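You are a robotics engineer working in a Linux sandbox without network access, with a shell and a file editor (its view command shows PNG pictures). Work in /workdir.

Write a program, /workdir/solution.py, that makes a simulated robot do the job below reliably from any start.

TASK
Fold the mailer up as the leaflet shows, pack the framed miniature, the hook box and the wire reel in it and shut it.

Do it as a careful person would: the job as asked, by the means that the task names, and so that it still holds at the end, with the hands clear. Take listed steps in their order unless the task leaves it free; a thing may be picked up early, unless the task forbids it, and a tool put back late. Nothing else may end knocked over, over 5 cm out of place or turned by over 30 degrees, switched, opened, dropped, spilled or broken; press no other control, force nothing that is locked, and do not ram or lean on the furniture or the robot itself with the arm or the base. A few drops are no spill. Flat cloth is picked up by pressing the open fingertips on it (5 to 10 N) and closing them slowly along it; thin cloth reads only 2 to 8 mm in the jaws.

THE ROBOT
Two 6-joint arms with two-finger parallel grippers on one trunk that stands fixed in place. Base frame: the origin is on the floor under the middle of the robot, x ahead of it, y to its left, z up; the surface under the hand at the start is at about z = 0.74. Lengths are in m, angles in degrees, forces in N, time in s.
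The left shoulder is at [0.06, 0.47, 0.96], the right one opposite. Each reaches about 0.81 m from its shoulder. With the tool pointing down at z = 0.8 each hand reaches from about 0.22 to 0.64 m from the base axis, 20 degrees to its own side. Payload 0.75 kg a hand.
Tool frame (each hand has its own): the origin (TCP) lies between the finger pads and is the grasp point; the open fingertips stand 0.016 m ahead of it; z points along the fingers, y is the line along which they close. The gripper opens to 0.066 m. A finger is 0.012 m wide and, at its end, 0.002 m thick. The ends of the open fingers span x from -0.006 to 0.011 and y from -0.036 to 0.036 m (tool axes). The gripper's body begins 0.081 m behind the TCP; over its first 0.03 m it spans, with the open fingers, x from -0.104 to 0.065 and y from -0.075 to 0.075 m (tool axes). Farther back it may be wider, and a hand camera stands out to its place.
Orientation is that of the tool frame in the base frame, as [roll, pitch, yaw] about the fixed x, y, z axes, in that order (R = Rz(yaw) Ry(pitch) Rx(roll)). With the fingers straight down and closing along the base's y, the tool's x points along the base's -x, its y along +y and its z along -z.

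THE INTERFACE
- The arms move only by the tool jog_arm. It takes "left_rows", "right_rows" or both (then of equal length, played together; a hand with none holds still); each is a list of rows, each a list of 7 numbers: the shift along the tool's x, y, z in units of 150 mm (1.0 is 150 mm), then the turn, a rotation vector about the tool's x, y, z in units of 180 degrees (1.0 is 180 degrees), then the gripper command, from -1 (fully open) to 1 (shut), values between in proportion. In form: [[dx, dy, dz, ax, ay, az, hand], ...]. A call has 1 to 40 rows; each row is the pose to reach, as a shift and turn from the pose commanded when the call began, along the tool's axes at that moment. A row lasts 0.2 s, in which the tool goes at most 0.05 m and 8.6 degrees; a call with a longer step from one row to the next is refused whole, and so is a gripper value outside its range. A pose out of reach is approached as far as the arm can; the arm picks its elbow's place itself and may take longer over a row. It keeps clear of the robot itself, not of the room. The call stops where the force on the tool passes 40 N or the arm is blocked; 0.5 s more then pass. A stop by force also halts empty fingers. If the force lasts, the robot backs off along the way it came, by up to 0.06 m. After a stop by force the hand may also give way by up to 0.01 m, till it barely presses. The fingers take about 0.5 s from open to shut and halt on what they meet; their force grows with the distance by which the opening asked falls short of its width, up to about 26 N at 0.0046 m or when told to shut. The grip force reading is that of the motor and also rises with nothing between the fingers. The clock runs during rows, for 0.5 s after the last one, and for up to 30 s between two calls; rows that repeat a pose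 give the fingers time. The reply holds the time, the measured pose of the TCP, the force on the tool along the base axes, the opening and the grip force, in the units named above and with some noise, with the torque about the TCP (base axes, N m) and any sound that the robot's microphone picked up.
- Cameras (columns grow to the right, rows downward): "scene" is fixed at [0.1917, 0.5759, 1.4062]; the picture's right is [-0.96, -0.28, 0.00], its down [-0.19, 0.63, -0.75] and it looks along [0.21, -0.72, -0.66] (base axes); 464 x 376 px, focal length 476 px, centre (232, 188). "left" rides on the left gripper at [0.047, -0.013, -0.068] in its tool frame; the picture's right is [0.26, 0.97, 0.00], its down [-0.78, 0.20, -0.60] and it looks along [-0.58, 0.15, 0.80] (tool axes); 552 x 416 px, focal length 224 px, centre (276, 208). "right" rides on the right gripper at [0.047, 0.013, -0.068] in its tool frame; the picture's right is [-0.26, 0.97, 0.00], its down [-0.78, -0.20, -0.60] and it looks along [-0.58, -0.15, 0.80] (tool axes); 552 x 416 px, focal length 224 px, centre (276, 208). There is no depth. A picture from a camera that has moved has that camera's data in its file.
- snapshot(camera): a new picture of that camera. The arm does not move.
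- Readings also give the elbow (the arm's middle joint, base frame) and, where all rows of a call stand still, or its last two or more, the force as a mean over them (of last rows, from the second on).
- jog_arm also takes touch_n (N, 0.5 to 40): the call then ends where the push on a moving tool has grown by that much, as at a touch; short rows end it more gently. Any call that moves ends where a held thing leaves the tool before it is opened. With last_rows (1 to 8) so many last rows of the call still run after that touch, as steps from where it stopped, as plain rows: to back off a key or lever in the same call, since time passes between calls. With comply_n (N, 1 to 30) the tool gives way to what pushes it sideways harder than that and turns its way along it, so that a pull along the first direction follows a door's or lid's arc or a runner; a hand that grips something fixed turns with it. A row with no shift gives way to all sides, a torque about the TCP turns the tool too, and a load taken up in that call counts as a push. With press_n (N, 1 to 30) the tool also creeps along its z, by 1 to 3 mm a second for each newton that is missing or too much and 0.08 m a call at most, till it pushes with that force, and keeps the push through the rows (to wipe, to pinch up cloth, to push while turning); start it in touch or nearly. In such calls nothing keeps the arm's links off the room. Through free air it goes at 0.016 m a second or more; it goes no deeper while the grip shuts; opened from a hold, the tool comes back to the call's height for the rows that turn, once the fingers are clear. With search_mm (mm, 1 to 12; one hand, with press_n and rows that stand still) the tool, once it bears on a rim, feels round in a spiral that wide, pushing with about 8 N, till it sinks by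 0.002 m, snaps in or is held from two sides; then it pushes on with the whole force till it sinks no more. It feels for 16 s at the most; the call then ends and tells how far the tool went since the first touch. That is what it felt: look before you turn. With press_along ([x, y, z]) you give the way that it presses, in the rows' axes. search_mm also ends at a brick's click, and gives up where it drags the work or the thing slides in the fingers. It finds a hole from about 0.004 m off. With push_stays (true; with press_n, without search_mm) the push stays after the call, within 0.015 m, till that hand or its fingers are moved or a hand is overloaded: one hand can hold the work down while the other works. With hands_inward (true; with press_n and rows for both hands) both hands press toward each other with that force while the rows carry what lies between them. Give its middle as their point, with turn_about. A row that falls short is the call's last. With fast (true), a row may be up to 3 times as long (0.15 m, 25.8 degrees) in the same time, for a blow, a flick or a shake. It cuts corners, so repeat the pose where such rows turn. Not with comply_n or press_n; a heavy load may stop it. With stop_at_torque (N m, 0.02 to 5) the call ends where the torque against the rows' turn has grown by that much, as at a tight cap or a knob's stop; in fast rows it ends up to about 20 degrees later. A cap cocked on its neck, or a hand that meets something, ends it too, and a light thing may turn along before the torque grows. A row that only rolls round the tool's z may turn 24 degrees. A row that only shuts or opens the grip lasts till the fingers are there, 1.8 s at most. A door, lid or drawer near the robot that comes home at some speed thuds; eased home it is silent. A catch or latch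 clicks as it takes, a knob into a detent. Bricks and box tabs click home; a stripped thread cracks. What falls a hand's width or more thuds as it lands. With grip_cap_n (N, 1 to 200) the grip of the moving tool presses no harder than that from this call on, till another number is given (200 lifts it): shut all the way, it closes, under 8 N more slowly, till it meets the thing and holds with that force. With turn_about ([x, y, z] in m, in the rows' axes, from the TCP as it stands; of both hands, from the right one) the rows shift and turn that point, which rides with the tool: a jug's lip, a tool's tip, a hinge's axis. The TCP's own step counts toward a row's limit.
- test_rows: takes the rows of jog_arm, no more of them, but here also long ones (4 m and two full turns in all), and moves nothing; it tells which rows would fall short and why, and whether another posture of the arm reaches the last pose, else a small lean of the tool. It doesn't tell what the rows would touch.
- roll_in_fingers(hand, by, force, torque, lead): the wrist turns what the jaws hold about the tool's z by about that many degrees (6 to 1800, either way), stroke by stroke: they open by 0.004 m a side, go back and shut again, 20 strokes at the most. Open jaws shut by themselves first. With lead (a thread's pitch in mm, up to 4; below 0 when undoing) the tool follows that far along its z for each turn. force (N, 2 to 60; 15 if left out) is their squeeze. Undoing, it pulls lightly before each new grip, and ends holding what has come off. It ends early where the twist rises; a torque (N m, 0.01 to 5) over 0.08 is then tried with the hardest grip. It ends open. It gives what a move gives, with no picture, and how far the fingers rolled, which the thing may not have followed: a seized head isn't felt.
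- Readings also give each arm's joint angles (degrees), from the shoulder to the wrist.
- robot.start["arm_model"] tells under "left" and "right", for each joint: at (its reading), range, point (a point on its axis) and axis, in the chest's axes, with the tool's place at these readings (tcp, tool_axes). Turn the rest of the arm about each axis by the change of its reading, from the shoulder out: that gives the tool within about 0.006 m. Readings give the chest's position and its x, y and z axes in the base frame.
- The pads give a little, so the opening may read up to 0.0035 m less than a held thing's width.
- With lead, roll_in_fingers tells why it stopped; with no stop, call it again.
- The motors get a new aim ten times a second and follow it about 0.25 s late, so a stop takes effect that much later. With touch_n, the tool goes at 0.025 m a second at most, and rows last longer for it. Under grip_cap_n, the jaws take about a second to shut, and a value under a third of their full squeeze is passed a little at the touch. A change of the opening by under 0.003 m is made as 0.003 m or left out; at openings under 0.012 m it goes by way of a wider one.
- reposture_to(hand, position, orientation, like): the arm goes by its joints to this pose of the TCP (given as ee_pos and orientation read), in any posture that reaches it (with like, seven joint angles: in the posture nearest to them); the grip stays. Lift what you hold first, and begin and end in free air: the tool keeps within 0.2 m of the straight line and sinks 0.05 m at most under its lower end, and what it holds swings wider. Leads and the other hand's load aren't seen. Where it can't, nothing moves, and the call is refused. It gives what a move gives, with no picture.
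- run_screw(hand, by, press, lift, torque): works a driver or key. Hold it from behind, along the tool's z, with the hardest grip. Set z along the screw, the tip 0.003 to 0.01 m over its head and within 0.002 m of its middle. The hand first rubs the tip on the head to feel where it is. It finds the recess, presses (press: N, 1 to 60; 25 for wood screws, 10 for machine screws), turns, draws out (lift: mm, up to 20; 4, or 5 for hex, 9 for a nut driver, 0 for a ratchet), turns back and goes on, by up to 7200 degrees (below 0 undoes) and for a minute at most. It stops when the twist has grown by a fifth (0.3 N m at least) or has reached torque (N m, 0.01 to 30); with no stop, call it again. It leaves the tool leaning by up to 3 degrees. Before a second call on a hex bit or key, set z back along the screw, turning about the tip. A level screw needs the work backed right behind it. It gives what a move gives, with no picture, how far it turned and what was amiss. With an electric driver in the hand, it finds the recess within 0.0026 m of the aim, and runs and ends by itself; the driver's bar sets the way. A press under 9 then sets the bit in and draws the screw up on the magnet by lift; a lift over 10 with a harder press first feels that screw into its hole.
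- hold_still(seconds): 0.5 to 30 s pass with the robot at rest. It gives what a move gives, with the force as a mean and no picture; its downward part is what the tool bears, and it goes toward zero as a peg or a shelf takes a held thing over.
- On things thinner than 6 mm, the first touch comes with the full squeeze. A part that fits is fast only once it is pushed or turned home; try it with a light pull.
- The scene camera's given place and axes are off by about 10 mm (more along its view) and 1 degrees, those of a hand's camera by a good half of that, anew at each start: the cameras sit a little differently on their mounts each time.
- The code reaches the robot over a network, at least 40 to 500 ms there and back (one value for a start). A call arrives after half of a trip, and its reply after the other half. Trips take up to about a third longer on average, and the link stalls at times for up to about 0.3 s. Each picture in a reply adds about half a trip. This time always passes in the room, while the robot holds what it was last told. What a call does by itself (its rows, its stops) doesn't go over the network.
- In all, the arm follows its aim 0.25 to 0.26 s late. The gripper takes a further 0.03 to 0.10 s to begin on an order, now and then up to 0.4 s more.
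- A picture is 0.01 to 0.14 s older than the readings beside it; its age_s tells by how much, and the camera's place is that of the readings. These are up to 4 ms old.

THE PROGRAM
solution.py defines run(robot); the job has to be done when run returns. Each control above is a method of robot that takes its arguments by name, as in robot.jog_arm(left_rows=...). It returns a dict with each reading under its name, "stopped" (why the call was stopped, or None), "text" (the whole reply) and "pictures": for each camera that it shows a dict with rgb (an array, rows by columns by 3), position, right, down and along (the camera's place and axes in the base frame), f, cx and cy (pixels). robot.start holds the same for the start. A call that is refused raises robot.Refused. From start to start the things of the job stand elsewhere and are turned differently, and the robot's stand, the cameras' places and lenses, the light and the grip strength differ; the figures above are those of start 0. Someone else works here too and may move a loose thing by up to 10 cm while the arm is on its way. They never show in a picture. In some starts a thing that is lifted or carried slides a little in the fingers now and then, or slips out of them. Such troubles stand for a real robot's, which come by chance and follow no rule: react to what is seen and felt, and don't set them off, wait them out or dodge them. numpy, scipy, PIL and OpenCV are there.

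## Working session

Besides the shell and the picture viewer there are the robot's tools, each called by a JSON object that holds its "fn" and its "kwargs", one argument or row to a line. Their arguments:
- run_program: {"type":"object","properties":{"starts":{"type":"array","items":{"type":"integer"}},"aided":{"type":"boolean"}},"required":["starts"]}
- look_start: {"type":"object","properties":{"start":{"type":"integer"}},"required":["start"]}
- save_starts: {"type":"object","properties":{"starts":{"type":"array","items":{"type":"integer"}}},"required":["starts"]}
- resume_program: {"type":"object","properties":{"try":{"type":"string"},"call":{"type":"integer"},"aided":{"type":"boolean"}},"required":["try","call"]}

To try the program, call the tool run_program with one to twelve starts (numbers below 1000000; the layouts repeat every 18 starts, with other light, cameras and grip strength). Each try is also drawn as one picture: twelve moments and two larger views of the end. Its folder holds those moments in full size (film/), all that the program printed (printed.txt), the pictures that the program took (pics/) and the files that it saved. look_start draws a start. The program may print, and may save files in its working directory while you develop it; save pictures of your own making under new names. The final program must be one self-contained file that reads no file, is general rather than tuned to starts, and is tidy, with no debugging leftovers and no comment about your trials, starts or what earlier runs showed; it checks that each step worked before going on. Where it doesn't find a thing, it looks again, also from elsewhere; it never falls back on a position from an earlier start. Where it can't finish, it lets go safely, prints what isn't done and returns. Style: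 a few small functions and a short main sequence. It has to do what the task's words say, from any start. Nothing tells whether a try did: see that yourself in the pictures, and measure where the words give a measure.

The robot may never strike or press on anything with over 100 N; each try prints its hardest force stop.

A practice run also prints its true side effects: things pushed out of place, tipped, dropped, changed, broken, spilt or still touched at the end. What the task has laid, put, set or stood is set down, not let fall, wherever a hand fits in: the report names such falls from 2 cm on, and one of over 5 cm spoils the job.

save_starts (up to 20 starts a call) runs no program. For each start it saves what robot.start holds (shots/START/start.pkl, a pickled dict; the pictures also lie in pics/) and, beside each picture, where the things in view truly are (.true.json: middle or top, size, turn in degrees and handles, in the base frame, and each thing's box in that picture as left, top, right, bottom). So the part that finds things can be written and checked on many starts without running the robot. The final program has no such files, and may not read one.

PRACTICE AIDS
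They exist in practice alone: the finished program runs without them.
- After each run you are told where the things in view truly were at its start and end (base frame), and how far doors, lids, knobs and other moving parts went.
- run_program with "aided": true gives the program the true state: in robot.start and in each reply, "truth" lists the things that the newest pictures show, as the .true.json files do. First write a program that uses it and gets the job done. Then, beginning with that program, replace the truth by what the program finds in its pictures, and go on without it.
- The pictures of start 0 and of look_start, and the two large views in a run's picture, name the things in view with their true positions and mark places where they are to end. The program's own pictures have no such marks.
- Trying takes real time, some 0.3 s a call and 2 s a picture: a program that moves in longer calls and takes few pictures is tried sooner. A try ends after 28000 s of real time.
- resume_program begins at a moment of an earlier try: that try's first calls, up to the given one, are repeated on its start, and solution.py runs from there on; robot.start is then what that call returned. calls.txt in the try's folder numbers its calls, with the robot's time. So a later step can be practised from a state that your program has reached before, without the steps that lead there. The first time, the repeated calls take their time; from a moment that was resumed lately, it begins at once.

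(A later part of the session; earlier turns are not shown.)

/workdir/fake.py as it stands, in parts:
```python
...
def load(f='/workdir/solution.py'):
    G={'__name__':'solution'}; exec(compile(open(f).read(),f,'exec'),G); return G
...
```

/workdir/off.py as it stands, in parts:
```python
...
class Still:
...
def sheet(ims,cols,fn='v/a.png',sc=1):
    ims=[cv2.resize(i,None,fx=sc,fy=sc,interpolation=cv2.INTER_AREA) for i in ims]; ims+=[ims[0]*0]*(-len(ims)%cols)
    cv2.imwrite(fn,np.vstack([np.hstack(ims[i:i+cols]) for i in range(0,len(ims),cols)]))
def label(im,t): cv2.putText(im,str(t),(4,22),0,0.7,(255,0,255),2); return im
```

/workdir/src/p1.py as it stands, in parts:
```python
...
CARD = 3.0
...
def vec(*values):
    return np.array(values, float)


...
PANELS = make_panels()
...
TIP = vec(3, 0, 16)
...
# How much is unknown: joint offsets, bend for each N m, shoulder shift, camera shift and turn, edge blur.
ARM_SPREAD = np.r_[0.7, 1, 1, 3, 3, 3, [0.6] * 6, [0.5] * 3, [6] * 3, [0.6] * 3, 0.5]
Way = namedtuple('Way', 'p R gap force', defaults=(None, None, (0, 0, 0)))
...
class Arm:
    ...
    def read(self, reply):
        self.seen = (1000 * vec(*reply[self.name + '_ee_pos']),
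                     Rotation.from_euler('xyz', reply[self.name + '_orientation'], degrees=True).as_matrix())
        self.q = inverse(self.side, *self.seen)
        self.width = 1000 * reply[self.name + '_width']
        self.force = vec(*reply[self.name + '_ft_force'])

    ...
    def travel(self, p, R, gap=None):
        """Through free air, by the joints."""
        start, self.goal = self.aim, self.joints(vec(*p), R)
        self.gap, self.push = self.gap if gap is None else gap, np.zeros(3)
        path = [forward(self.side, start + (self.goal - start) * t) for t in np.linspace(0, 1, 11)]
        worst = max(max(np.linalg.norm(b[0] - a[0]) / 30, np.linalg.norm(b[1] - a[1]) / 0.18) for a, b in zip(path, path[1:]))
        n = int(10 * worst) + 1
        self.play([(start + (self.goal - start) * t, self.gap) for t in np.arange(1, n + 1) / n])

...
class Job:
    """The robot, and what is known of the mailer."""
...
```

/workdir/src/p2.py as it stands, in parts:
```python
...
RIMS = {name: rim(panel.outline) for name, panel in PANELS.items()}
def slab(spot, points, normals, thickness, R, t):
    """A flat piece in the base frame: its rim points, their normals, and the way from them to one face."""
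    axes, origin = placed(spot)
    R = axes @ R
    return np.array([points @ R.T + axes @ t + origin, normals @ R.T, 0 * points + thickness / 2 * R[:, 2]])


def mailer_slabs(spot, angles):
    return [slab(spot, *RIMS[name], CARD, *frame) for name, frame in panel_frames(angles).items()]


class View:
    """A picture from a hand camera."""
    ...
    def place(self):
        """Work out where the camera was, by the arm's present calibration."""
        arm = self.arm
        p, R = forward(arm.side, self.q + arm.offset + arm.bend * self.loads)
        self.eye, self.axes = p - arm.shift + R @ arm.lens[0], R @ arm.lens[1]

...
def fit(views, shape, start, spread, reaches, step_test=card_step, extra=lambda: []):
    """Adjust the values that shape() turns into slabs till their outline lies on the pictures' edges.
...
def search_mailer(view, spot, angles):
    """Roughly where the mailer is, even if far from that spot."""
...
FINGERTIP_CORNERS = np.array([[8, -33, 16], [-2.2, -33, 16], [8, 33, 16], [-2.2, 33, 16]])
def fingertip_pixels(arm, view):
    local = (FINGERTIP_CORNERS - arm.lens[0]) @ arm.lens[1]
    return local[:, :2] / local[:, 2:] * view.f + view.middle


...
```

{"fn": "run_program", "kwargs": {
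  "starts": [1,5,6,11,14,15],
  "aided": true
}}

```text
start 1: the program crashed; ended at 68 s after 48 calls; force stops 0; side effects: none; picture: runs/052_start1/film.png
truly, at the start (base frame, m): mailer middle [0.355, -0.106, 0.741], turned -110.0 degrees; framed miniature middle [0.609, 0.253, 0.748], turned 102.0 degrees; mailer inside top [0.359, -0.108, 0.743], turned -110.0 degrees; hook box middle [0.546, -0.343, 0.748], turned 56.0 degrees; wire reel middle [0.325, -0.419, 0.748], turned 32.0 degrees; mailer left front ear middle [0.318, 0.038, 0.741], turned to -0.0 degrees (shut 90.0, open 0.0); mailer left outer wall middle [0.401, 0.021, 0.741], turned to -0.0 degrees (shut 90.0, open 0.0); mailer left wall top middle [0.412, 0.053, 0.741], turned to 0.0 degrees (shut 90.0, open 0.0); mailer left inner wall middle [0.424, 0.086, 0.741], turned to 0.0 degrees (shut 90.0, open 0.0); mailer front wall middle [0.275, -0.078, 0.741], turned to -0.0 degrees (shut 90.0, open 0.0); mailer left back ear middle [0.476, -0.018, 0.741], turned to 0.0 degrees (shut 90.0, open 0.0); mailer right lid wing middle [0.476, -0.272, 0.741], turned to 0.0 degrees (shut 90.0, open 0.0); mailer back wall middle [0.436, -0.135, 0.741], turned to -0.0 degrees (shut 90.0, open 0.0); mailer right back ear middle [0.393, -0.251, 0.741], turned to 0.0 degrees (shut 90.0, open 0.0); mailer left lid wing middle [0.554, -0.055, 0.741], turned to 0.0 degrees (shut 90.0, open 0.0); mailer right wall top middle [0.298, -0.266, 0.741], turned to 0.0 degrees (shut 90.0, open 0.0)
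truly, at the end (base frame, m): mailer middle [0.355, -0.106, 0.741], turned -110.0 degrees; framed miniature middle [0.609, 0.253, 0.748], turned 102.0 degrees; mailer inside top [0.359, -0.108, 0.743], turned -110.0 degrees; hook box middle [0.546, -0.343, 0.748], turned 56.0 degrees; wire reel middle [0.325, -0.419, 0.748], turned 32.0 degrees; mailer left wall top middle [0.412, 0.053, 0.741], turned to 0.0 degrees (shut 90.0, open 0.0); mailer left outer wall middle [0.401, 0.021, 0.741], turned to -0.0 degrees (shut 90.0, open 0.0); mailer left inner wall middle [0.424, 0.086, 0.741], turned to 0.0 degrees (shut 90.0, open 0.0); mailer left back ear middle [0.476, -0.018, 0.741], turned to 0.0 degrees (shut 90.0, open 0.0); mailer left front ear middle [0.318, 0.038, 0.741], turned to -0.0 degrees (shut 90.0, open 0.0); mailer left lid wing middle [0.554, -0.055, 0.741], turned to 0.0 degrees (shut 90.0, open 0.0); mailer back wall middle [0.436, -0.135, 0.741], turned to -0.0 degrees (shut 90.0, open 0.0); mailer front wall middle [0.275, -0.078, 0.741], turned to -0.0 degrees (shut 90.0, open 0.0); mailer lid middle [0.515, -0.164, 0.741], turned to -0.0 degrees (shut 90.0, open 0.0); mailer right lid wing middle [0.476, -0.272, 0.741], turned to 0.0 degrees (shut 90.0, open 0.0); mailer right back ear middle [0.393, -0.251, 0.741], turned to 0.0 degrees (shut 90.0, open 0.0)
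truly, parts that move: mailer left front ear turns from 90 (shut) to 0 (open) degrees: -0 at the start, -0 to -0 on the way, -0 at the end; mailer left outer wall turns from 90 (shut) to 0 (open) degrees: -0 at the start, -0 to -0 on the way, -0 at the end; mailer left wall top turns from 90 (shut) to 0 (open) degrees: 0 at the start, 0 to 0 on the way, 0 at the end; mailer left inner wall turns from 90 (shut) to 0 (open) degrees: 0 at the start, 0 to 0 on the way, 0 at the end; mailer front wall turns from 90 (shut) to 0 (open) degrees: -0 at the start, -0 to -0 on the way, -0 at the end; mailer left back ear turns from 90 (shut) to 0 (open) degrees: 0 at the start, 0 to 0 on the way, 0 at the end; mailer right lid wing turns from 90 (shut) to 0 (open) degrees: 0 at the start, 0 to 0 on the way, 0 at the end; mailer back wall turns from 90 (shut) to 0 (open) degrees: -0 at the start, -0 to -0 on the way, -0 at the end
Traceback (most recent call last):
  File "solution.py", line 920, in run
    arm.travel(p, R); snap(arm)
    ~~~~~~~~~~^^^^^^
  File "solution.py", line 246, in travel
    self.play([(start + (self.goal - start) * t, self.gap) for t in np.arange(1, n + 1) / n])
    ~~~~~~~~~^^^^^^^^^^^^^^^^^^^^^^^^^^^^^^^^^^^^^^^^^^^^^^^^^^^^^^^^^^^^^^^^^^^^^^^^^^^^^^^^
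  File "solution.py", line 261, in play
    reply = self.job.call('jog_arm', **{self.name + '_rows': coded})
  File "solution.py", line 316, in call
    reply = getattr(self.robot, control)(**arguments)
  File "solution.py", line 892, in call
    try: r = getattr(s.r, name)(**kw)
             ~~~~~~~~~~~~~~~~~~^^^^^^
Refused: row 1 steps farther than a row can; nothing moved

start 5: the program ran to its end; ended at 126 s after 118 calls; force stops 0; side effects: none; picture: runs/052_start5/film.png
truly, at the start (base frame, m): mailer middle [0.289, -0.073, 0.741], turned -79.0 degrees; framed miniature middle [0.417, 0.254, 0.748], turned -23.0 degrees; mailer inside top [0.293, -0.072, 0.743], turned -79.0 degrees; hook box middle [0.593, -0.318, 0.748], turned -97.0 degrees; wire reel middle [0.441, -0.28, 0.748], turned 117.0 degrees; mailer left back ear middle [0.347, 0.065, 0.741], turned to 0.0 degrees (shut 90.0, open 0.0); mailer left outer wall middle [0.263, 0.059, 0.741], turned to -0.0 degrees (shut 90.0, open 0.0); mailer left lid wing middle [0.433, 0.073, 0.741], turned to 0.0 degrees (shut 90.0, open 0.0); mailer left wall top middle [0.256, 0.093, 0.741], turned to 0.0 degrees (shut 90.0, open 0.0); mailer back wall middle [0.373, -0.056, 0.741], turned to -0.0 degrees (shut 90.0, open 0.0); mailer left inner wall middle [0.249, 0.127, 0.741], turned to 0.0 degrees (shut 90.0, open 0.0); mailer lid middle [0.456, -0.04, 0.741], turned to -0.0 degrees (shut 90.0, open 0.0); mailer left front ear middle [0.182, 0.031, 0.741], turned to -0.0 degrees (shut 90.0, open 0.0); mailer right back ear middle [0.396, -0.178, 0.741], turned to 0.0 degrees (shut 90.0, open 0.0); mailer right wall top middle [0.323, -0.24, 0.741], turned to 0.0 degrees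 (shut 90.0, open 0.0); mailer right inner wall middle [0.33, -0.273, 0.741], turned to 0.0 degrees (shut 90.0, open 0.0)
truly, at the end (base frame, m): mailer middle [0.289, -0.073, 0.741], turned -79.0 degrees; framed miniature middle [0.417, 0.254, 0.748], turned -23.0 degrees; mailer inside top [0.293, -0.072, 0.743], turned -79.0 degrees; hook box middle [0.593, -0.318, 0.748], turned -97.0 degrees; wire reel middle [0.441, -0.28, 0.748], turned 117.0 degrees; mailer right inner wall middle [0.33, -0.273, 0.741], turned to 0.0 degrees (shut 90.0, open 0.0); mailer left inner wall middle [0.249, 0.127, 0.741], turned to 0.0 degrees (shut 90.0, open 0.0); mailer left wall top middle [0.256, 0.093, 0.741], turned to 0.0 degrees (shut 90.0, open 0.0); mailer right wall top middle [0.323, -0.24, 0.741], turned to 0.0 degrees (shut 90.0, open 0.0); mailer left outer wall middle [0.263, 0.059, 0.741], turned to -0.0 degrees (shut 90.0, open 0.0); mailer right outer wall middle [0.316, -0.206, 0.741], turned to -0.0 degrees (shut 90.0, open 0.0); mailer left front ear middle [0.182, 0.031, 0.741], turned to -0.0 degrees (shut 90.0, open 0.0); mailer right front ear middle [0.232, -0.211, 0.741], turned to -0.0 degrees (shut 90.0, open 0.0); mailer right back ear middle [0.396, -0.178, 0.741], turned to 0.0 degrees (shut 90.0, open 0.0); mailer left back ear middle [0.347, 0.065, 0.741], turned to 0.0 degrees (shut 90.0, open 0.0); mailer right lid wing middle [0.479, -0.152, 0.741], turned to 0.0 degrees (shut 90.0, open 0.0)
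truly, parts that move: mailer left back ear turns from 90 (shut) to 0 (open) degrees: 0 at the start, 0 to 0 on the way, 0 at the end; mailer left outer wall turns from 90 (shut) to 0 (open) degrees: -0 at the start, -0 to -0 on the way, -0 at the end; mailer left lid wing turns from 90 (shut) to 0 (open) degrees: 0 at the start, 0 to 0 on the way, 0 at the end; mailer left wall top turns from 90 (shut) to 0 (open) degrees: 0 at the start, 0 to 0 on the way, 0 at the end; mailer back wall turns from 90 (shut) to 0 (open) degrees: -0 at the start, -0 to -0 on the way, -0 at the end; mailer left inner wall turns from 90 (shut) to 0 (open) degrees: 0 at the start, 0 to 0 on the way, 0 at the end; mailer lid turns from 90 (shut) to 0 (open) degrees: -0 at the start, -0 to -0 on the way, -0 at the end; mailer left front ear turns from 90 (shut) to 0 (open) degrees: -0 at the start, -0 to -0 on the way, -0 at the end

start 6: the program ran to its end; ended at 157 s after 118 calls; force stops 0; side effects: none; picture: runs/052_start6/film.png
truly, at the start (base frame, m): mailer middle [0.343, -0.057, 0.741], turned -118.0 degrees; framed miniature middle [0.51, 0.313, 0.748], turned 76.0 degrees; mailer inside top [0.347, -0.059, 0.743], turned -118.0 degrees; hook box middle [0.515, -0.392, 0.748], turned 169.0 degrees; wire reel middle [0.599, -0.282, 0.748], turned -99.0 degrees; mailer left front ear middle [0.328, 0.092, 0.741], turned to -0.0 degrees (shut 90.0, open 0.0); mailer left outer wall middle [0.408, 0.062, 0.741], turned to -0.0 degrees (shut 90.0, open 0.0); mailer left wall top middle [0.424, 0.092, 0.741], turned to 0.0 degrees (shut 90.0, open 0.0); mailer front wall middle [0.268, -0.016, 0.741], turned to -0.0 degrees (shut 90.0, open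 0.0); mailer left inner wall middle [0.441, 0.122, 0.741], turned to 0.0 degrees (shut 90.0, open 0.0); mailer left back ear middle [0.476, 0.012, 0.741], turned to 0.0 degrees (shut 90.0, open 0.0); mailer back wall middle [0.419, -0.098, 0.741], turned to -0.0 degrees (shut 90.0, open 0.0); mailer right lid wing middle [0.437, -0.239, 0.741], turned to 0.0 degrees (shut 90.0, open 0.0); mailer right back ear middle [0.358, -0.206, 0.741], turned to 0.0 degrees (shut 90.0, open 0.0); mailer left lid wing middle [0.547, -0.037, 0.741], turned to 0.0 degrees (shut 90.0, open 0.0); mailer right front ear middle [0.21, -0.126, 0.741], turned to -0.0 degrees (shut 90.0, open 0.0)
truly, at the end (base frame, m): mailer middle [0.343, -0.057, 0.741], turned -118.0 degrees; framed miniature middle [0.51, 0.313, 0.748], turned 76.0 degrees; mailer inside top [0.347, -0.059, 0.743], turned -118.0 degrees; hook box middle [0.515, -0.392, 0.748], turned 169.0 degrees; wire reel middle [0.599, -0.282, 0.748], turned -99.0 degrees; mailer right inner wall middle [0.246, -0.236, 0.741], turned to 0.0 degrees (shut 90.0, open 0.0); mailer right wall top middle [0.262, -0.206, 0.741], turned to 0.0 degrees (shut 90.0, open 0.0); mailer left inner wall middle [0.441, 0.122, 0.741], turned to 0.0 degrees (shut 90.0, open 0.0); mailer left wall top middle [0.424, 0.092, 0.741], turned to 0.0 degrees (shut 90.0, open 0.0); mailer right outer wall middle [0.279, -0.176, 0.741], turned to -0.0 degrees (shut 90.0, open 0.0); mailer left outer wall middle [0.408, 0.062, 0.741], turned to -0.0 degrees (shut 90.0, open 0.0); mailer left front ear middle [0.328, 0.092, 0.741], turned to -0.0 degrees (shut 90.0, open 0.0); mailer right front ear middle [0.21, -0.126, 0.741], turned to -0.0 degrees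 (shut 90.0, open 0.0); mailer right back ear middle [0.358, -0.206, 0.741], turned to 0.0 degrees (shut 90.0, open 0.0); mailer left back ear middle [0.476, 0.012, 0.741], turned to 0.0 degrees (shut 90.0, open 0.0); mailer right lid wing middle [0.437, -0.239, 0.741], turned to 0.0 degrees (shut 90.0, open 0.0)
truly, parts that move: mailer left front ear turns from 90 (shut) to 0 (open) degrees: -0 at the start, -0 to -0 on the way, -0 at the end; mailer left outer wall turns from 90 (shut) to 0 (open) degrees: -0 at the start, -0 to -0 on the way, -0 at the end; mailer left wall top turns from 90 (shut) to 0 (open) degrees: 0 at the start, 0 to 0 on the way, 0 at the end; mailer front wall turns from 90 (shut) to 0 (open) degrees: -0 at the start, -0 to -0 on the way, -0 at the end; mailer left inner wall turns from 90 (shut) to 0 (open) degrees: 0 at the start, 0 to 0 on the way, 0 at the end; mailer left back ear turns from 90 (shut) to 0 (open) degrees: 0 at the start, 0 to 0 on the way, 0 at the end; mailer back wall turns from 90 (shut) to 0 (open) degrees: -0 at the start, -0 to -0 on the way, -0 at the end; mailer right lid wing turns from 90 (shut) to 0 (open) degrees: 0 at the start, 0 to 0 on the way, 0 at the end

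start 11: the program ran to its end; ended at 149 s after 118 calls; force stops 0; side effects: none; picture: runs/052_start11/film.png
truly, at the start (base frame, m): mailer middle [0.376, 0.04, 0.741], turned -100.0 degrees; framed miniature middle [0.559, 0.278, 0.748], turned -90.0 degrees; mailer inside top [0.38, 0.039, 0.743], turned -100.0 degrees; hook box middle [0.418, -0.303, 0.748], turned 45.0 degrees; wire reel middle [0.321, -0.324, 0.748], turned -10.0 degrees; mailer left front ear middle [0.315, 0.176, 0.741], turned to -0.0 degrees (shut 90.0, open 0.0); mailer front wall middle [0.292, 0.055, 0.741], turned to 0.0 degrees (shut 90.0, open 0.0); mailer left outer wall middle [0.4, 0.173, 0.741], turned to -0.0 degrees (shut 90.0, open 0.0); mailer left wall top middle [0.406, 0.207, 0.741], turned to 0.0 degrees (shut 90.0, open 0.0); mailer right inner wall middle [0.341, -0.161, 0.741], turned to 0.0 degrees (shut 90.0, open 0.0); mailer left inner wall middle [0.412, 0.241, 0.741], turned to 0.0 degrees (shut 90.0, open 0.0); mailer right wall top middle [0.347, -0.127, 0.741], turned to 0.0 degrees (shut 90.0, open 0.0); mailer left back ear middle [0.481, 0.147, 0.741], turned to 0.0 degrees (shut 90.0, open 0.0); mailer back wall middle [0.461, 0.025, 0.741], turned to -0.0 degrees (shut 90.0, open 0.0); mailer right back ear middle [0.438, -0.096, 0.741], turned to 0.0 degrees (shut 90.0, open 0.0); mailer right outer wall middle [0.353, -0.093, 0.741], turned to -0.0 degrees (shut 90.0, open 0.0)
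truly, at the end (base frame, m): mailer middle [0.376, 0.04, 0.741], turned -100.0 degrees; framed miniature middle [0.559, 0.278, 0.748], turned -90.0 degrees; mailer inside top [0.38, 0.039, 0.743], turned -100.0 degrees; hook box middle [0.418, -0.303, 0.748], turned 45.0 degrees; wire reel middle [0.321, -0.324, 0.748], turned -10.0 degrees; mailer left inner wall middle [0.412, 0.241, 0.741], turned to 0.0 degrees (shut 90.0, open 0.0); mailer left wall top middle [0.406, 0.207, 0.741], turned to 0.0 degrees (shut 90.0, open 0.0); mailer right inner wall middle [0.341, -0.161, 0.741], turned to 0.0 degrees (shut 90.0, open 0.0); mailer left outer wall middle [0.4, 0.173, 0.741], turned to -0.0 degrees (shut 90.0, open 0.0); mailer right wall top middle [0.347, -0.127, 0.741], turned to 0.0 degrees (shut 90.0, open 0.0); mailer left front ear middle [0.315, 0.176, 0.741], turned to -0.0 degrees (shut 90.0, open 0.0); mailer right outer wall middle [0.353, -0.093, 0.741], turned to -0.0 degrees (shut 90.0, open 0.0); mailer right front ear middle [0.272, -0.067, 0.741], turned to -0.0 degrees (shut 90.0, open 0.0); mailer left back ear middle [0.481, 0.147, 0.741], turned to 0.0 degrees (shut 90.0, open 0.0); mailer right back ear middle [0.438, -0.096, 0.741], turned to 0.0 degrees (shut 90.0, open 0.0); mailer front wall middle [0.292, 0.055, 0.741], turned to 0.0 degrees (shut 90.0, open 0.0)
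truly, parts that move: mailer left front ear turns from 90 (shut) to 0 (open) degrees: -0 at the start, -0 to -0 on the way, -0 at the end; mailer front wall turns from 90 (shut) to 0 (open) degrees: 0 at the start, 0 to 0 on the way, 0 at the end; mailer left outer wall turns from 90 (shut) to 0 (open) degrees: -0 at the start, -0 to -0 on the way, -0 at the end; mailer left wall top turns from 90 (shut) to 0 (open) degrees: 0 at the start, 0 to 0 on the way, 0 at the end; mailer right inner wall turns from 90 (shut) to 0 (open) degrees: 0 at the start, 0 to 0 on the way, 0 at the end; mailer left inner wall turns from 90 (shut) to 0 (open) degrees: 0 at the start, 0 to 0 on the way, 0 at the end; mailer right wall top turns from 90 (shut) to 0 (open) degrees: 0 at the start, 0 to 0 on the way, 0 at the end; mailer left back ear turns from 90 (shut) to 0 (open) degrees: 0 at the start, 0 to 0 on the way, 0 at the end

start 14: the program ran to its end; ended at 153 s after 118 calls; force stops 0; side effects: none; picture: runs/052_start14/film.png
truly, at the start (base frame, m): mailer middle [0.412, -0.097, 0.741], turned -129.0 degrees; framed miniature middle [0.705, 0.265, 0.748], turned 75.0 degrees; mailer inside top [0.415, -0.099, 0.743], turned -129.0 degrees; hook box middle [0.404, -0.448, 0.748], turned 110.0 degrees; wire reel middle [0.568, -0.389, 0.748], turned 67.0 degrees; mailer front wall middle [0.346, -0.043, 0.741], turned to 0.0 degrees (shut 90.0, open 0.0); mailer left front ear middle [0.424, 0.053, 0.741], turned to -0.0 degrees (shut 90.0, open 0.0); mailer left outer wall middle [0.496, 0.009, 0.741], turned to -0.0 degrees (shut 90.0, open 0.0); mailer right back ear middle [0.401, -0.246, 0.741], turned to 0.0 degrees (shut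 90.0, open 0.0); mailer left wall top middle [0.518, 0.036, 0.741], turned to 0.0 degrees (shut 90.0, open 0.0); mailer right inner wall middle [0.285, -0.256, 0.741], turned to 0.0 degrees (shut 90.0, open 0.0); mailer right wall top middle [0.306, -0.229, 0.741], turned to 0.0 degrees (shut 90.0, open 0.0); mailer right front ear middle [0.269, -0.141, 0.741], turned to -0.0 degrees (shut 90.0, open 0.0); mailer right lid wing middle [0.473, -0.292, 0.741], turned to 0.0 degrees (shut 90.0, open 0.0); mailer right outer wall middle [0.328, -0.202, 0.741], turned to -0.0 degrees (shut 90.0, open 0.0); mailer left inner wall middle [0.54, 0.063, 0.741], turned to 0.0 degrees (shut 90.0, open 0.0)
truly, at the end (base frame, m): mailer middle [0.412, -0.097, 0.741], turned -129.0 degrees; framed miniature middle [0.705, 0.265, 0.748], turned 75.0 degrees; mailer inside top [0.415, -0.099, 0.743], turned -129.0 degrees; hook box middle [0.404, -0.448, 0.748], turned 110.0 degrees; wire reel middle [0.568, -0.389, 0.748], turned 67.0 degrees; mailer left inner wall middle [0.54, 0.063, 0.741], turned to 0.0 degrees (shut 90.0, open 0.0); mailer right inner wall middle [0.285, -0.256, 0.741], turned to 0.0 degrees (shut 90.0, open 0.0); mailer right wall top middle [0.306, -0.229, 0.741], turned to 0.0 degrees (shut 90.0, open 0.0); mailer left wall top middle [0.518, 0.036, 0.741], turned to 0.0 degrees (shut 90.0, open 0.0); mailer right outer wall middle [0.328, -0.202, 0.741], turned to -0.0 degrees (shut 90.0, open 0.0); mailer right front ear middle [0.269, -0.141, 0.741], turned to -0.0 degrees (shut 90.0, open 0.0); mailer left outer wall middle [0.496, 0.009, 0.741], turned to -0.0 degrees (shut 90.0, open 0.0); mailer left front ear middle [0.424, 0.053, 0.741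], turned to -0.0 degrees (shut 90.0, open 0.0); mailer right back ear middle [0.401, -0.246, 0.741], turned to 0.0 degrees (shut 90.0, open 0.0); mailer left back ear middle [0.555, -0.052, 0.741], turned to 0.0 degrees (shut 90.0, open 0.0); mailer front wall middle [0.346, -0.043, 0.741], turned to 0.0 degrees (shut 90.0, open 0.0)
truly, parts that move: mailer front wall turns from 90 (shut) to 0 (open) degrees: 0 at the start, 0 to 0 on the way, 0 at the end; mailer left front ear turns from 90 (shut) to 0 (open) degrees: -0 at the start, -0 to -0 on the way, -0 at the end; mailer left outer wall turns from 90 (shut) to 0 (open) degrees: -0 at the start, -0 to -0 on the way, -0 at the end; mailer right back ear turns from 90 (shut) to 0 (open) degrees: 0 at the start, 0 to 0 on the way, 0 at the end; mailer left wall top turns from 90 (shut) to 0 (open) degrees: 0 at the start, 0 to 0 on the way, 0 at the end; mailer right inner wall turns from 90 (shut) to 0 (open) degrees: 0 at the start, 0 to 0 on the way, 0 at the end; mailer right wall top turns from 90 (shut) to 0 (open) degrees: 0 at the start, 0 to 0 on the way, 0 at the end; mailer right front ear turns from 90 (shut) to 0 (open) degrees: -0 at the start, -0 to -0 on the way, -0 at the end

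start 15: the program ran to its end; ended at 133 s after 118 calls; force stops 0; side effects: none; picture: runs/052_start15/film.png
truly, at the start (base frame, m): mailer middle [0.335, -0.147, 0.741], turned -87.0 degrees; framed miniature middle [0.483, 0.092, 0.748], turned -121.0 degrees; mailer inside top [0.339, -0.147, 0.743], turned -87.0 degrees; hook box middle [0.387, -0.427, 0.748], turned 168.0 degrees; wire reel middle [0.491, -0.365, 0.748], turned -72.0 degrees; mailer left outer wall middle [0.329, -0.012, 0.741], turned to -0.0 degrees (shut 90.0, open 0.0); mailer left wall top middle [0.327, 0.022, 0.741], turned to 0.0 degrees (shut 90.0, open 0.0); mailer left front ear middle [0.245, -0.028, 0.741], turned to -0.0 degrees (shut 90.0, open 0.0); mailer left inner wall middle [0.325, 0.057, 0.741], turned to 0.0 degrees (shut 90.0, open 0.0); mailer right wall top middle [0.343, -0.317, 0.741], turned to 0.0 degrees (shut 90.0, open 0.0); mailer left back ear middle [0.413, -0.02, 0.741], turned to 0.0 degrees (shut 90.0, open 0.0); mailer right inner wall middle [0.345, -0.351, 0.741], turned to 0.0 degrees (shut 90.0, open 0.0); mailer right outer wall middle [0.341, -0.282, 0.741], turned to -0.0 degrees (shut 90.0, open 0.0); mailer right front ear middle [0.257, -0.275, 0.741], turned to -0.0 degrees (shut 90.0, open 0.0); mailer front wall middle [0.25, -0.151, 0.741], turned to 0.0 degrees (shut 90.0, open 0.0); mailer right back ear middle [0.425, -0.267, 0.741], turned to 0.0 degrees (shut 90.0, open 0.0)
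truly, at the end (base frame, m): mailer middle [0.335, -0.147, 0.741], turned -87.0 degrees; framed miniature middle [0.483, 0.092, 0.748], turned -121.0 degrees; mailer inside top [0.339, -0.147, 0.743], turned -87.0 degrees; hook box middle [0.387, -0.427, 0.748], turned 168.0 degrees; wire reel middle [0.491, -0.365, 0.748], turned -72.0 degrees; mailer left inner wall middle [0.325, 0.057, 0.741], turned to 0.0 degrees (shut 90.0, open 0.0); mailer left wall top middle [0.327, 0.022, 0.741], turned to 0.0 degrees (shut 90.0, open 0.0); mailer right inner wall middle [0.345, -0.351, 0.741], turned to 0.0 degrees (shut 90.0, open 0.0); mailer left outer wall middle [0.329, -0.012, 0.741], turned to -0.0 degrees (shut 90.0, open 0.0); mailer right wall top middle [0.343, -0.317, 0.741], turned to 0.0 degrees (shut 90.0, open 0.0); mailer left front ear middle [0.245, -0.028, 0.741], turned to -0.0 degrees (shut 90.0, open 0.0); mailer right outer wall middle [0.341, -0.282, 0.741], turned to -0.0 degrees (shut 90.0, open 0.0); mailer right front ear middle [0.257, -0.275, 0.741], turned to -0.0 degrees (shut 90.0, open 0.0); mailer left back ear middle [0.413, -0.02, 0.741], turned to 0.0 degrees (shut 90.0, open 0.0); mailer right back ear middle [0.425, -0.267, 0.741], turned to 0.0 degrees (shut 90.0, open 0.0); mailer front wall middle [0.25, -0.151, 0.741], turned to 0.0 degrees (shut 90.0, open 0.0)
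truly, parts that move: mailer left outer wall turns from 90 (shut) to 0 (open) degrees: -0 at the start, -0 to -0 on the way, -0 at the end; mailer left wall top turns from 90 (shut) to 0 (open) degrees: 0 at the start, 0 to 0 on the way, 0 at the end; mailer left front ear turns from 90 (shut) to 0 (open) degrees: -0 at the start, -0 to -0 on the way, -0 at the end; mailer left inner wall turns from 90 (shut) to 0 (open) degrees: 0 at the start, 0 to 0 on the way, 0 at the end; mailer right wall top turns from 90 (shut) to 0 (open) degrees: 0 at the start, 0 to 0 on the way, 0 at the end; mailer left back ear turns from 90 (shut) to 0 (open) degrees: 0 at the start, 0 to 0 on the way, 0 at the end; mailer right inner wall turns from 90 (shut) to 0 (open) degrees: 0 at the start, 0 to 0 on the way, 0 at the end; mailer right outer wall turns from 90 (shut) to 0 (open) degrees: -0 at the start, -0 to -0 on the way, -0 at the end
```

```bash
cd /workdir; grep -h '!\|REF\| Q\[' runs/052*/log.txt | cut -c1-200 | head -20; tail -qn1 runs/052*/log.txt
```

```text
48 travel REFUSED row 1 steps farther than a row can; nothing moved
48 travel REFUSED row 1 steps farther than a row can; nothing moved
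118 t148 snap 
118 t153 snap 
118 t133 snap 
118 t126 snap 
118 t156 snap 
```

```bash
cd /workdir; sed -i 's|np.linalg.norm(b\[0\] - a\[0\]) / 30, np.linalg.norm(b\[1\] - a\[1\]) / 0.18)|np.linalg.norm(b[0] - a[0]) / 28, np.linalg.norm(b[1] - a[1]) / 0.15)|' src/p1.py; ls runs/052_start5 runs/052_start5/pics | head -30
cat >> off.py <<'E'
def loadrun(d):
    d=glob.glob(f'/workdir/runs/{d}')[0]; job=Job(Still(pickle.load(open(d+'/start.pkl','rb')))); S=pickle.load(open(d+'/shots.pkl','rb'))
    F=sorted(f for f in glob.glob(d+'/pics/*.png') if '/000_' not in f)
    for s,f in zip(S,F):
        assert s['cam'] in f; s['file']=f; s['arm']=job.left if s['cam']=='left' else job.right
    return job,S
def getview(s): return View(s['arm'],dict(s['pic'],rgb=cv2.imread(s['file'])[...,::-1]))
E
python3 - <<'E'
exec(open('off.py').read())
job,S=loadrun('052_start14')
sheet([label(cv2.imread(s['file']),i) for i,s in enumerate(S) if s['cam']=='left'],5,sc=0.55)
E
```

```text
runs/052_start5:
calls.txt
film
film.png
log.txt
pics
printed.txt
shots.pkl
solution.py
start.pkl

runs/052_start5/pics:
000_left.json
000_left.png
000_right.json
000_right.png
000_scene.json
000_scene.png
005_right.json
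005_right.png
009_right.json
009_right.png
012_right.json
012_right.png
016_right.json
016_right.png
020_left.json
020_left.png
023_left.json
023_left.png
```

View /workdir/v/a.png

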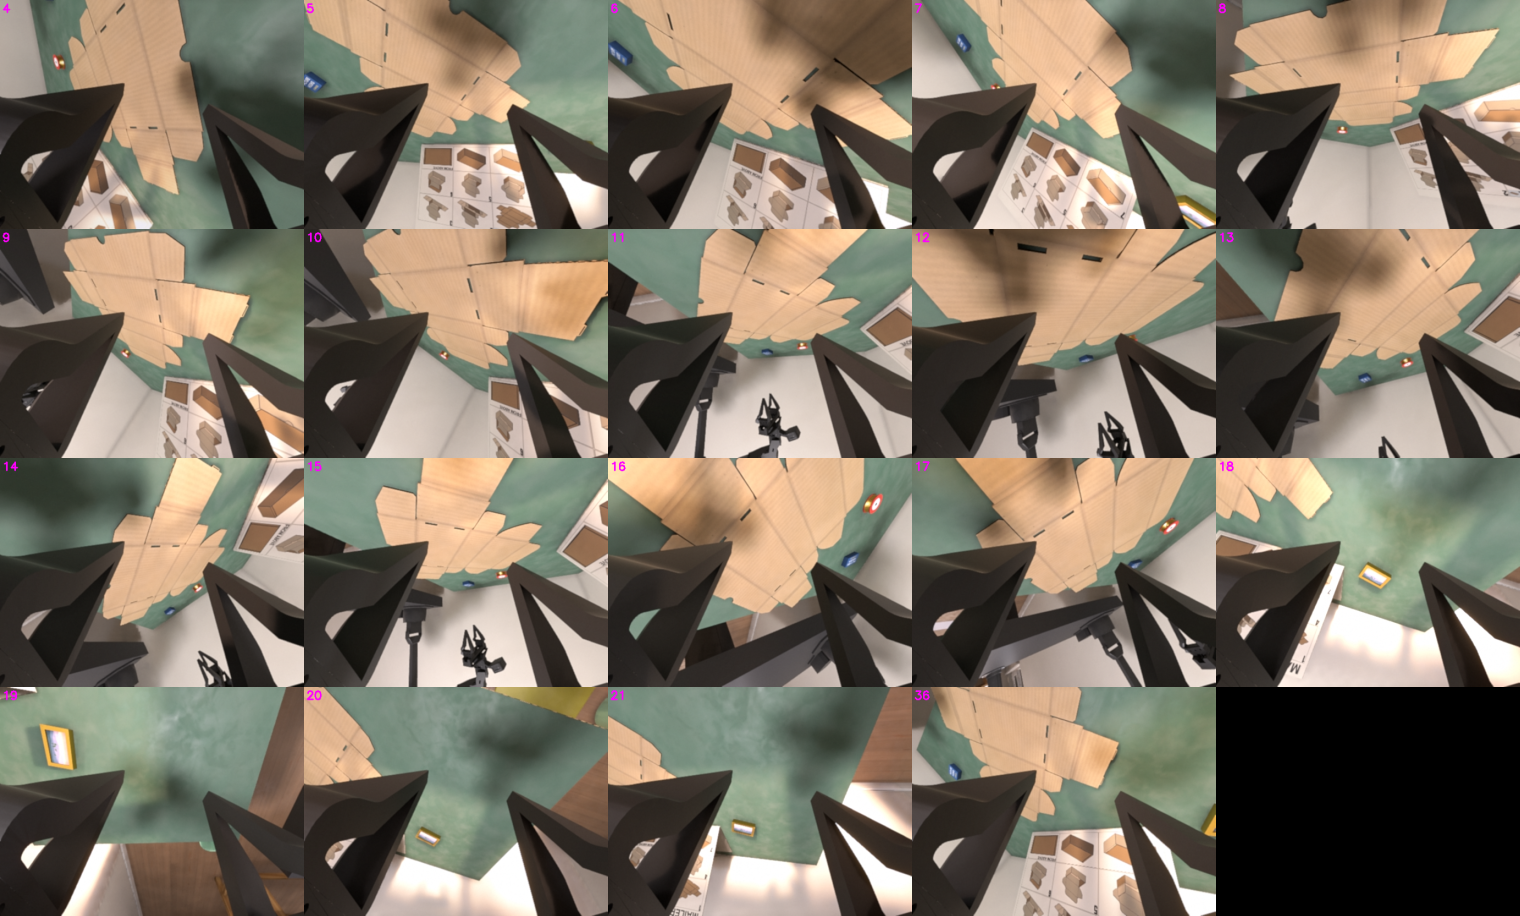

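```bash
cd /workdir; cat >> src/p2.py <<'E'


def find_fingertips(views):
    """The pixels of FINGERTIP_CORNERS: the dark fingers are all that the pictures have in common."""
    grey = cv2.GaussianBlur(np.percentile([view.rgb.mean(2) for view in views], 60, 0).astype('f4'), (0, 0), 0.7)
    level = np.mean(np.percentile(grey[100:300], (10, 60)))
    near = np.ones((9, 9))
    level = np.where(cv2.morphologyEx(np.uint8(grey < level), cv2.MORPH_GRADIENT, near),
                     (cv2.dilate(grey, near) + cv2.erode(grey, near)) / 2, level)
    dark = np.uint8(cv2.resize(grey - level, None, fx=4, fy=4) < 0)
    labels = cv2.connectedComponents(cv2.morphologyEx(dark, cv2.MORPH_OPEN, near))[1]
    corners = []
    for side, columns in ((1, np.s_[:480]), (-1, np.s_[-480:])):
        finger_mask = np.uint8(labels == np.bincount(labels[800:1520, columns].ravel())[1:].argmax() + 1)
        contour = max(cv2.findContours(finger_mask, cv2.RETR_EXTERNAL, cv2.CHAIN_APPROX_NONE)[0], key=len)
        contour = (contour[::4 * side, 0] + 0.5) / 4 - 0.5
        contour = np.roll(contour, 90 - np.argmax(contour @ [0.6 * side, -0.8]), 0)
        knee = 40 + np.argmax(abs((contour[40:90] - contour[90]) @ ((contour[40] - contour[90])[::-1] * [1, -1])))
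        lines = []
        for stretch in contour[95:135], contour[knee + 3:87], contour[knee - 40:knee - 3]:
            du, dv, u, v = cv2.fitLine(stretch.astype('f4'), cv2.DIST_HUBER, 0, 0.01, 0.01).ravel()
            lines.append(np.cross([u, v, 1], [u + du, v + dv, 1]))
        corners += [np.cross(line, lines[1]) for line in lines[::2]]
    return np.array([corner[:2] / corner[2] for corner in corners])


def calibrate(job, views, tips, start, reaches):
    """Fit the blank's spot and the errors of the arms in tips, which gives each one's fingertip pixels."""
    def shape(values):
        for arm, own in zip(tips, values[3:].reshape(len(tips), -1)):
            arm.calibrate(own)
        for view in views:
            view.place()
        return [slab(values[:3], *RIMS[name], CARD, np.eye(3), Z * CARD / 2) for name in PANELS]

    def extra():
        return np.repeat([fingertip_pixels(arm, views[0]) - pixels for arm, pixels in tips.items()], 20)

    return fit(views, shape, start, np.r_[50, 50, 10, np.tile(ARM_SPREAD, len(tips))], reaches, extra=extra)
E
cat > t5.py <<'E'
exec(open('off.py').read())
ims=[]
for n in sys.argv[1:]:
    job,S=loadrun(n); t=time.time(); tips={}; own=[]; ALL=[]
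    for arm in job.arms:
        V=[getview(s) for s in S if s['arm'] is arm and s['who']=='snap'][:14]; ALL+=V
        tips[arm]=find_fingertips(V)
        im=np.uint8(np.median([v.rgb for v in V],0))[...,::-1].copy()
        for c in (tips[arm][:2],tips[arm][2:]):
            o=np.int32(c.mean(0))-25; cr=cv2.resize(im[o[1]:o[1]+50,o[0]:o[0]+50],None,fx=4,fy=4,interpolation=cv2.INTER_CUBIC)
            for u in c: cv2.circle(cr,tuple(np.int32((u-o+.5)*4).tolist()),2,(0,0,255),-1)
            ims.append(cr)
        sp=search_mailer(V[5],S[0]['belief'][0],{})[1]
        x,k=calibrate(job,V,{arm:tips[arm]},np.r_[sp,0*ARM_SPREAD],(30,30,20,12,8,5,3)); own.append(x)
        print(n,arm.name,k,'spot err',x[:3]-S[0]['spots']['mailer'][:3],x[3:])
    x,k=calibrate(job,ALL,tips,np.r_[(own[0][:3]+own[1][:3])/2,0*ARM_SPREAD,0*ARM_SPREAD],()) if 0 else calibrate(job,ALL,tips,np.r_[(own[0][:3]+own[1][:3])/2,own[0][3:],own[1][3:]],(8,5,3,3))
    print('  joint',k,x[:3]-S[0]['spots']['mailer'][:3],round(time.time()-t,1),'s\n  ',x[3:25],'\n  ',x[25:],[ (fingertip_pixels(a,ALL[0])-tips[a]).ravel() for a in job.arms])
sheet(ims,8,sc=0.9)
E
python3 t5.py 052_start{5,6,11,14,15}
```

```text
052_start5 left 2263 spot err [ 0.9 -2.6  0.3] [-0.1  0.  -0.2 -0.4 -0.   1.7  0.  -0.  -0.  -0.2  0.2 -0.1  0.   0.   0.7  7.5  5.6 -0.4  0.   0.7 -0.1  0.5]
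052_start5 right 2345 spot err [-3.3  2.1  0.8] [-0.  -0.3 -0.1  0.6  0.6 -3.1  0.   0.   0.1 -0.8 -0.1 -0.2  0.  -0.   1.2  6.2 -0.4 -9.3 -0.7  0.1  0.6  0.2]
  joint 4590 [-0.2 -1.2  0.2] 3.1 s
   [-0.1 -0.3  0.1 -0.4 -0.   1.8  0.   0.  -0.  -0.1  0.2 -0.2  0.  -0.6  1.2  7.5  5.6 -0.4  0.   0.7 -0.2  0.5] 
   [-0.6 -0.7  0.1  0.6  0.6 -3.1  0.   0.   0.1 -0.7 -0.  -0.4 -0.   0.7  2.   6.2 -0.3 -9.4 -0.7  0.1  0.7  0.2] [array([ 0.2,  0.4, -0. , -0.3,  0.2,  0.1,  0.1, -0.1]), array([ 0. ,  0.3,  0.1,  0.1, -0.7,  0.8, -0.3,  0.2])]
052_start6 left 2398 spot err [ 0.4 -1.1 -1. ] [-0.3  0.4 -0.5  0.2 -0.1  4.2  0.  -0.   0.  -0.2 -0.1 -0.2  0.   0.   1.6 -2.3 -2.   5.8  0.3  0.3 -1.  -0.1]
052_start6 right 2365 spot err [-2.7  2.   0.2] [-0.1  0.  -0.4  1.4  0.8  2.   0.   0.   0.  -0.5 -0.  -0.1 -0.   0.   1.  10.7  3.3 -6.2  0.2  0.2  0.2  0.3]
  joint 4783 [ 3.7 -0.3 -0.6] 2.8 s
   [ 0.1  0.3 -0.5  0.2 -0.1  4.2  0.  -0.   0.  -0.3 -0.1 -0.1  0.   0.7  2.5 -2.4 -2.   5.9  0.3  0.3 -1.1 -0. ] 
   [-0.9  0.1 -0.5  1.4  0.8  2.   0.  -0.   0.1 -0.7 -0.1 -0.3 -0.  -0.6  1.5 10.8  3.4 -6.2  0.2  0.2  0.2  0.3] [array([ 0.2,  0.8, -0. ,  0.1, -0.8, -0.1, -0.3,  0.9]), array([ 0.1,  0. , -0.1,  0.1, -0.3,  0.5,  0.3, -0.1])]
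052_start11 left 2433 spot err [ 5.4  1.3 -0.1] [-0.3  1.2 -1.2  2.2  0.5  0.5  0.  -0.1  0.  -0.4 -0.1 -0.7  0.   0.   1.1 -5.2  0.1  1.8  0.2  0.3 -0.2  0.3]
052_start11 right 2525 spot err [-4.9  9.4  0.9] [-0.  -0.2 -0.2  3.5 -0.2 -1.6  0.  -0.  -0.  -0.2  0.  -0.4 -0.  -0.   0.4  5.2 -3.9 -8.5 -0.6 -0.3  0.3  0.3]
  joint 4971 [ 4.2  1.8 -0.2] 2.8 s
   [-0.4  1.  -1.1  2.2  0.5  0.5  0.  -0.1  0.  -0.4 -0.  -1.   0.  -0.7  1.6 -5.1  0.1  1.7  0.2  0.3 -0.2  0.3] 
   [-1.1 -0.4  0.   3.5 -0.3 -1.7  0.   0.  -0.  -0.2  0.1 -0.6 -0.   0.7  0.8  5.3 -3.9 -8.7 -0.6 -0.3  0.3  0.3] [array([ 1. ,  0.3,  0.2,  0.2, -0.2, -0. , -0.3,  0.3]), array([-0.6,  0.1, -0.5, -0. ,  0.2,  0.1, -0.2, -1.1])]
052_start14 left 2697 spot err [8.8 0.5 0.2] [-0.2  0.8 -1.   1.2 -1.9 -0.6  0.  -0.   0.1 -0.3 -0.  -0.7  0.  -0.   1.2 -3.2 -8.8 -0.7  0.8  0.7  0.2 -0. ]
052_start14 right 2314 spot err [-10.9   3.2   1.2] [ 0.1 -0.1 -0.2  1.   2.9  2.   0.   0.   0.   0.2 -0.1 -0.5  0.  -0.   0.8 -5.5 -1.8 -1.9 -0.3  0.1  0.5  0.4]
  joint 4987 [ 0.7 -5.8 -0.6] 2.9 s
   [-1.   0.8 -1.2  1.2 -1.9 -0.7  0.  -0.   0.2 -0.4 -0.  -1.1  0.1  0.5  1.9 -3.3 -8.7 -0.6  0.9  0.7  0.2  0. ] 
   [-1.6 -0.  -0.2  1.   2.9  2.1  0.   0.  -0.   0.  -0.1 -0.7 -0.1 -0.6  1.1 -5.5 -1.8 -1.9 -0.3  0.1  0.5  0.4] [array([ 0.3,  0.2, -0.1,  0.1, -0.4, -0.1,  0.1,  0.5]), array([-0.3, -0. , -0.2,  0.4, -0.3,  0.3, -0.3, -0.1])]
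052_start15 left 2408 spot err [-8.6 -2.4 -0.3] [ 0.1  0.5 -0.9 -0.5  3.6  1.4  0.  -0.   0.1 -0.3 -0.4 -0.2 -0.  -0.  -0.1 -0.8 -0.1  3.1  0.1 -0.5 -0.8  0.4]
052_start15 right 2201 spot err [-3.1  0.7  0.4] [  0.   -0.6   0.4   0.2  -0.3   1.9   0.    0.   -0.   -0.7  -0.2  -0.8   0.   -0.    1.1 -14.2  -2.4   4.   -0.3  -0.    0.2   0.5]
  joint 4636 [-2.9  0.3  0.3] 2.8 s
   [ 0.7  0.5 -1.  -0.5  3.6  1.5  0.  -0.   0.1 -0.3 -0.4 -0.3 -0.  -0.2 -0.2 -0.8 -0.1  3.1  0.1 -0.5 -0.8  0.4] 
   [ -0.1  -0.8   0.6   0.2  -0.3   1.9   0.    0.1  -0.   -0.8  -0.3  -1.2   0.    0.2   1.8 -14.2  -2.4   3.9  -0.3  -0.    0.2   0.5] [array([-0.1,  0.1, -0. , -0.4,  0.3, -0.1, -0.1, -0. ]), array([-0.1, -0. ,  0.5,  0.6, -0.6,  0.1,  0.1,  1. ])]
```

View /workdir/v/a.png

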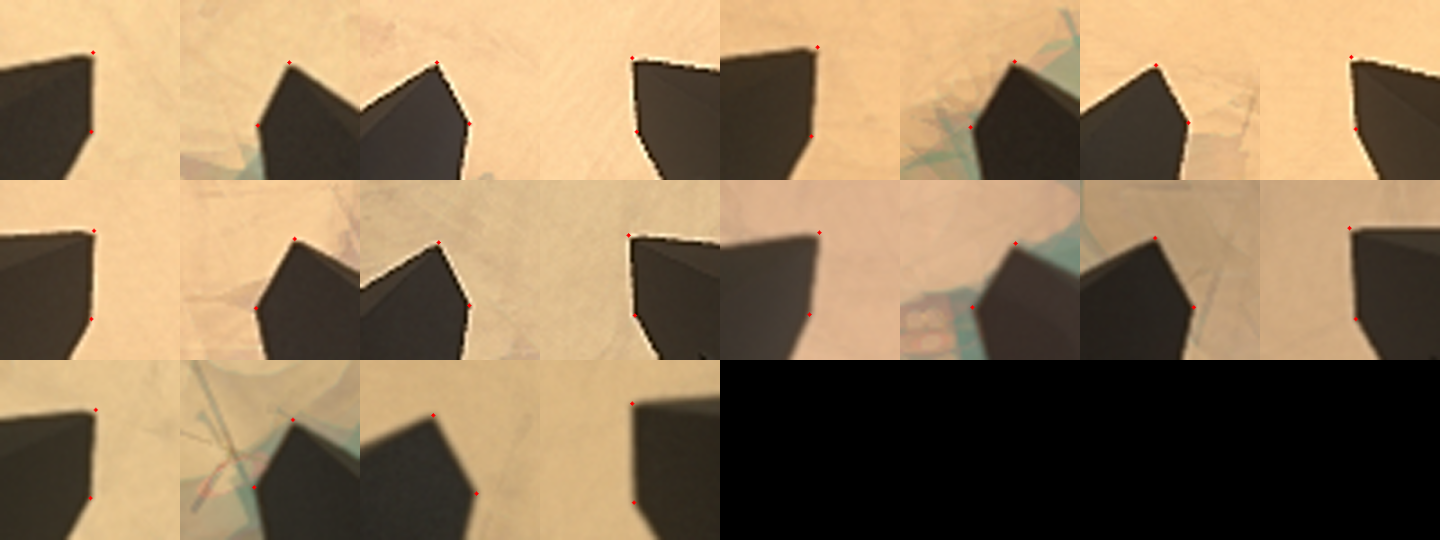

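```bash
cd /workdir; sed -i 's/\[0.6\] \* 6, \[0.5\] \* 3, \[6\] \* 3/[0.6] * 6, 0.5, 0.5, 1.5, [6] * 3/' src/p1.py
cat >> off.py <<'E'
def offcal(job,S):
    tips={}; own=[]; ALL=[]
    for arm in job.arms:
        V=[getview(s) for s in S if s['arm'] is arm and 'overview' not in s['who']][:14]; ALL+=V
        tips[arm]=find_fingertips(V)
        own.append(calibrate(job,V,{arm:tips[arm]},np.r_[search_mailer(V[5],S[0]['belief'][0],{})[1],0*ARM_SPREAD],(30,30,20,12,8,5,3))[0])
    x,k=calibrate(job,ALL,tips,np.r_[(own[0][:3]+own[1][:3])/2,own[0][3:],own[1][3:]],(8,5,3,3)); job.spot=x[:3]
    return ALL
E
cat > t6.py <<'E'
exec(open('off.py').read())
for n in sys.argv[1:]:
    job,S=loadrun(n); ALL=offcal(job,S); slabs=mailer_slabs(job.spot,{})
    ALL+=[getview(s) for s in S[-2:]]
    E=[]
    for v in ALL:
        e0,A0=v.eye.copy(),v.axes.copy(); loc=(TIP-v.arm.lens[0])@v.arm.lens[1]
        def shape(x):
            v.axes=cv2.Rodrigues(np.radians(x[3:]))[0]@A0; v.eye=e0+x[:3]; return slabs
        x,k=fit([v],shape,np.zeros(6),vec(3,3,3,1,1,1),(4,3,3)); E.append(np.r_[v.eye+v.axes@loc-e0-A0@loc,k])
    E=np.array(E); print(n,'rms',np.sqrt((E[:28,:3]**2).mean(0)),'max',abs(E[:28,:3]).max(0),'park',E[28:].ravel(),'min k',E[:,3].min())
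E
python3 t6.py 052_start{5,6,11,14,15}
```

```text
052_start5 rms [0.7 1.1 0.7] max [1.5 2.7 1.9] park [ -0.2  -1.2  -0.1 187.    0.6   0.4   0.1 183. ] min k 125.0
052_start6 rms [1.  1.1 0.7] max [2.4 2.9 1.5] park [ -0.1  -0.6  -0.5 185.    0.6   0.1  -0.1 174. ] min k 101.0
052_start11 rms [0.7 1.1 0.6] max [1.6 2.9 2. ] park [ -0.4  -1.4   0.6 163.    0.4   0.9   0.9 185. ] min k 110.0
052_start14 rms [1.  1.  0.7] max [2.4 2.3 1.6] park [ -1.2  -1.8   0.9 185.    1.    0.6   0.3 142. ] min k 113.0
052_start15 rms [0.8 1.3 0.7] max [2.  3.3 1.9] park [ -0.4   0.1  -0.3 172.    0.2   0.6  -0.2 159. ] min k 117.0
```

```bash
cd /workdir; cat > t7.py <<'E'
exec(open('off.py').read())
for n in sys.argv[1:]:
    job,S=loadrun(n); ALL=offcal(job,S); slabs=mailer_slabs(job.spot,{})
    for arm in job.arms:
        V=[v for v in ALL if v.arm is arm]; D=[]; W=[]
        for a,v in zip(V,V[1:]):
            q0=v.q.copy()
            def shape(x): v.q=q0+np.radians(x); v.place(); return slabs
            x,k=fit([v],shape,np.zeros(6),np.full(6,.2),(4,3,3)); D.append(x); W.append(np.sign(q0-a.q)); v.q=q0
        D,W=np.array(D),np.array(W)
        print(n,arm.name,'sd',(D.std(0)*100).round(),'slope',np.array([np.polyfit(W[:,j],D[:,j],1)[0]*100 for j in range(6)]).round(),'corr',np.array([np.corrcoef(W[:,j],D[:,j])[0,1] for j in range(6)]))
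E
python3 t7.py 052_start{5,6,11,14,15} 2>/dev/null
```

```text
052_start5 left sd [3. 8. 8. 6. 7. 7.] slope [1. 3. 3. 3. 1. 2.] corr [0.5 0.3 0.3 0.4 0.2 0.3]
052_start5 right sd [ 6. 10. 13.  5.  7.  7.] slope [ 3. -6. -7.  3. -0.  3.] corr [ 0.4 -0.6 -0.5  0.5 -0.1  0.5]
052_start6 left sd [8. 6. 6. 5. 9. 6.] slope [ 3.  0. -0.  3.  0.  2.] corr [ 0.3  0.  -0.1  0.6  0.   0.3]
052_start6 right sd [3. 9. 6. 5. 7. 5.] slope [ 1. -1.  1.  2.  3.  3.] corr [ 0.3 -0.1  0.2  0.3  0.4  0.5]
052_start11 left sd [7. 7. 9. 7. 7. 7.] slope [ 5.  1. -3.  5. -2.  2.] corr [ 0.6  0.1 -0.3  0.7 -0.3  0.4]
052_start11 right sd [ 6.  9. 10.  5.  6.  5.] slope [ 2. -0.  6.  2. -2.  0.] corr [ 0.3 -0.   0.5  0.4 -0.3  0.1]
052_start14 left sd [7. 5. 7. 4. 9. 6.] slope [-3.  0. -1.  0. -2.  0.] corr [-0.4  0.1 -0.1  0.1 -0.3  0. ]
052_start14 right sd [6. 8. 7. 5. 5. 9.] slope [-1.  3. -1. -2. -2. -2.] corr [-0.1  0.4 -0.1 -0.3 -0.4 -0.2]
052_start15 left sd [4. 4. 6. 7. 5. 5.] slope [ 0.  0.  0. -0. -1.  1.] corr [ 0.   0.1  0.1 -0.  -0.1  0.2]
052_start15 right sd [10.  9.  9.  9.  7.  9.] slope [ 3. -3.  1.  4.  1.  5.] corr [ 0.3 -0.3  0.1  0.5  0.2  0.5]
```

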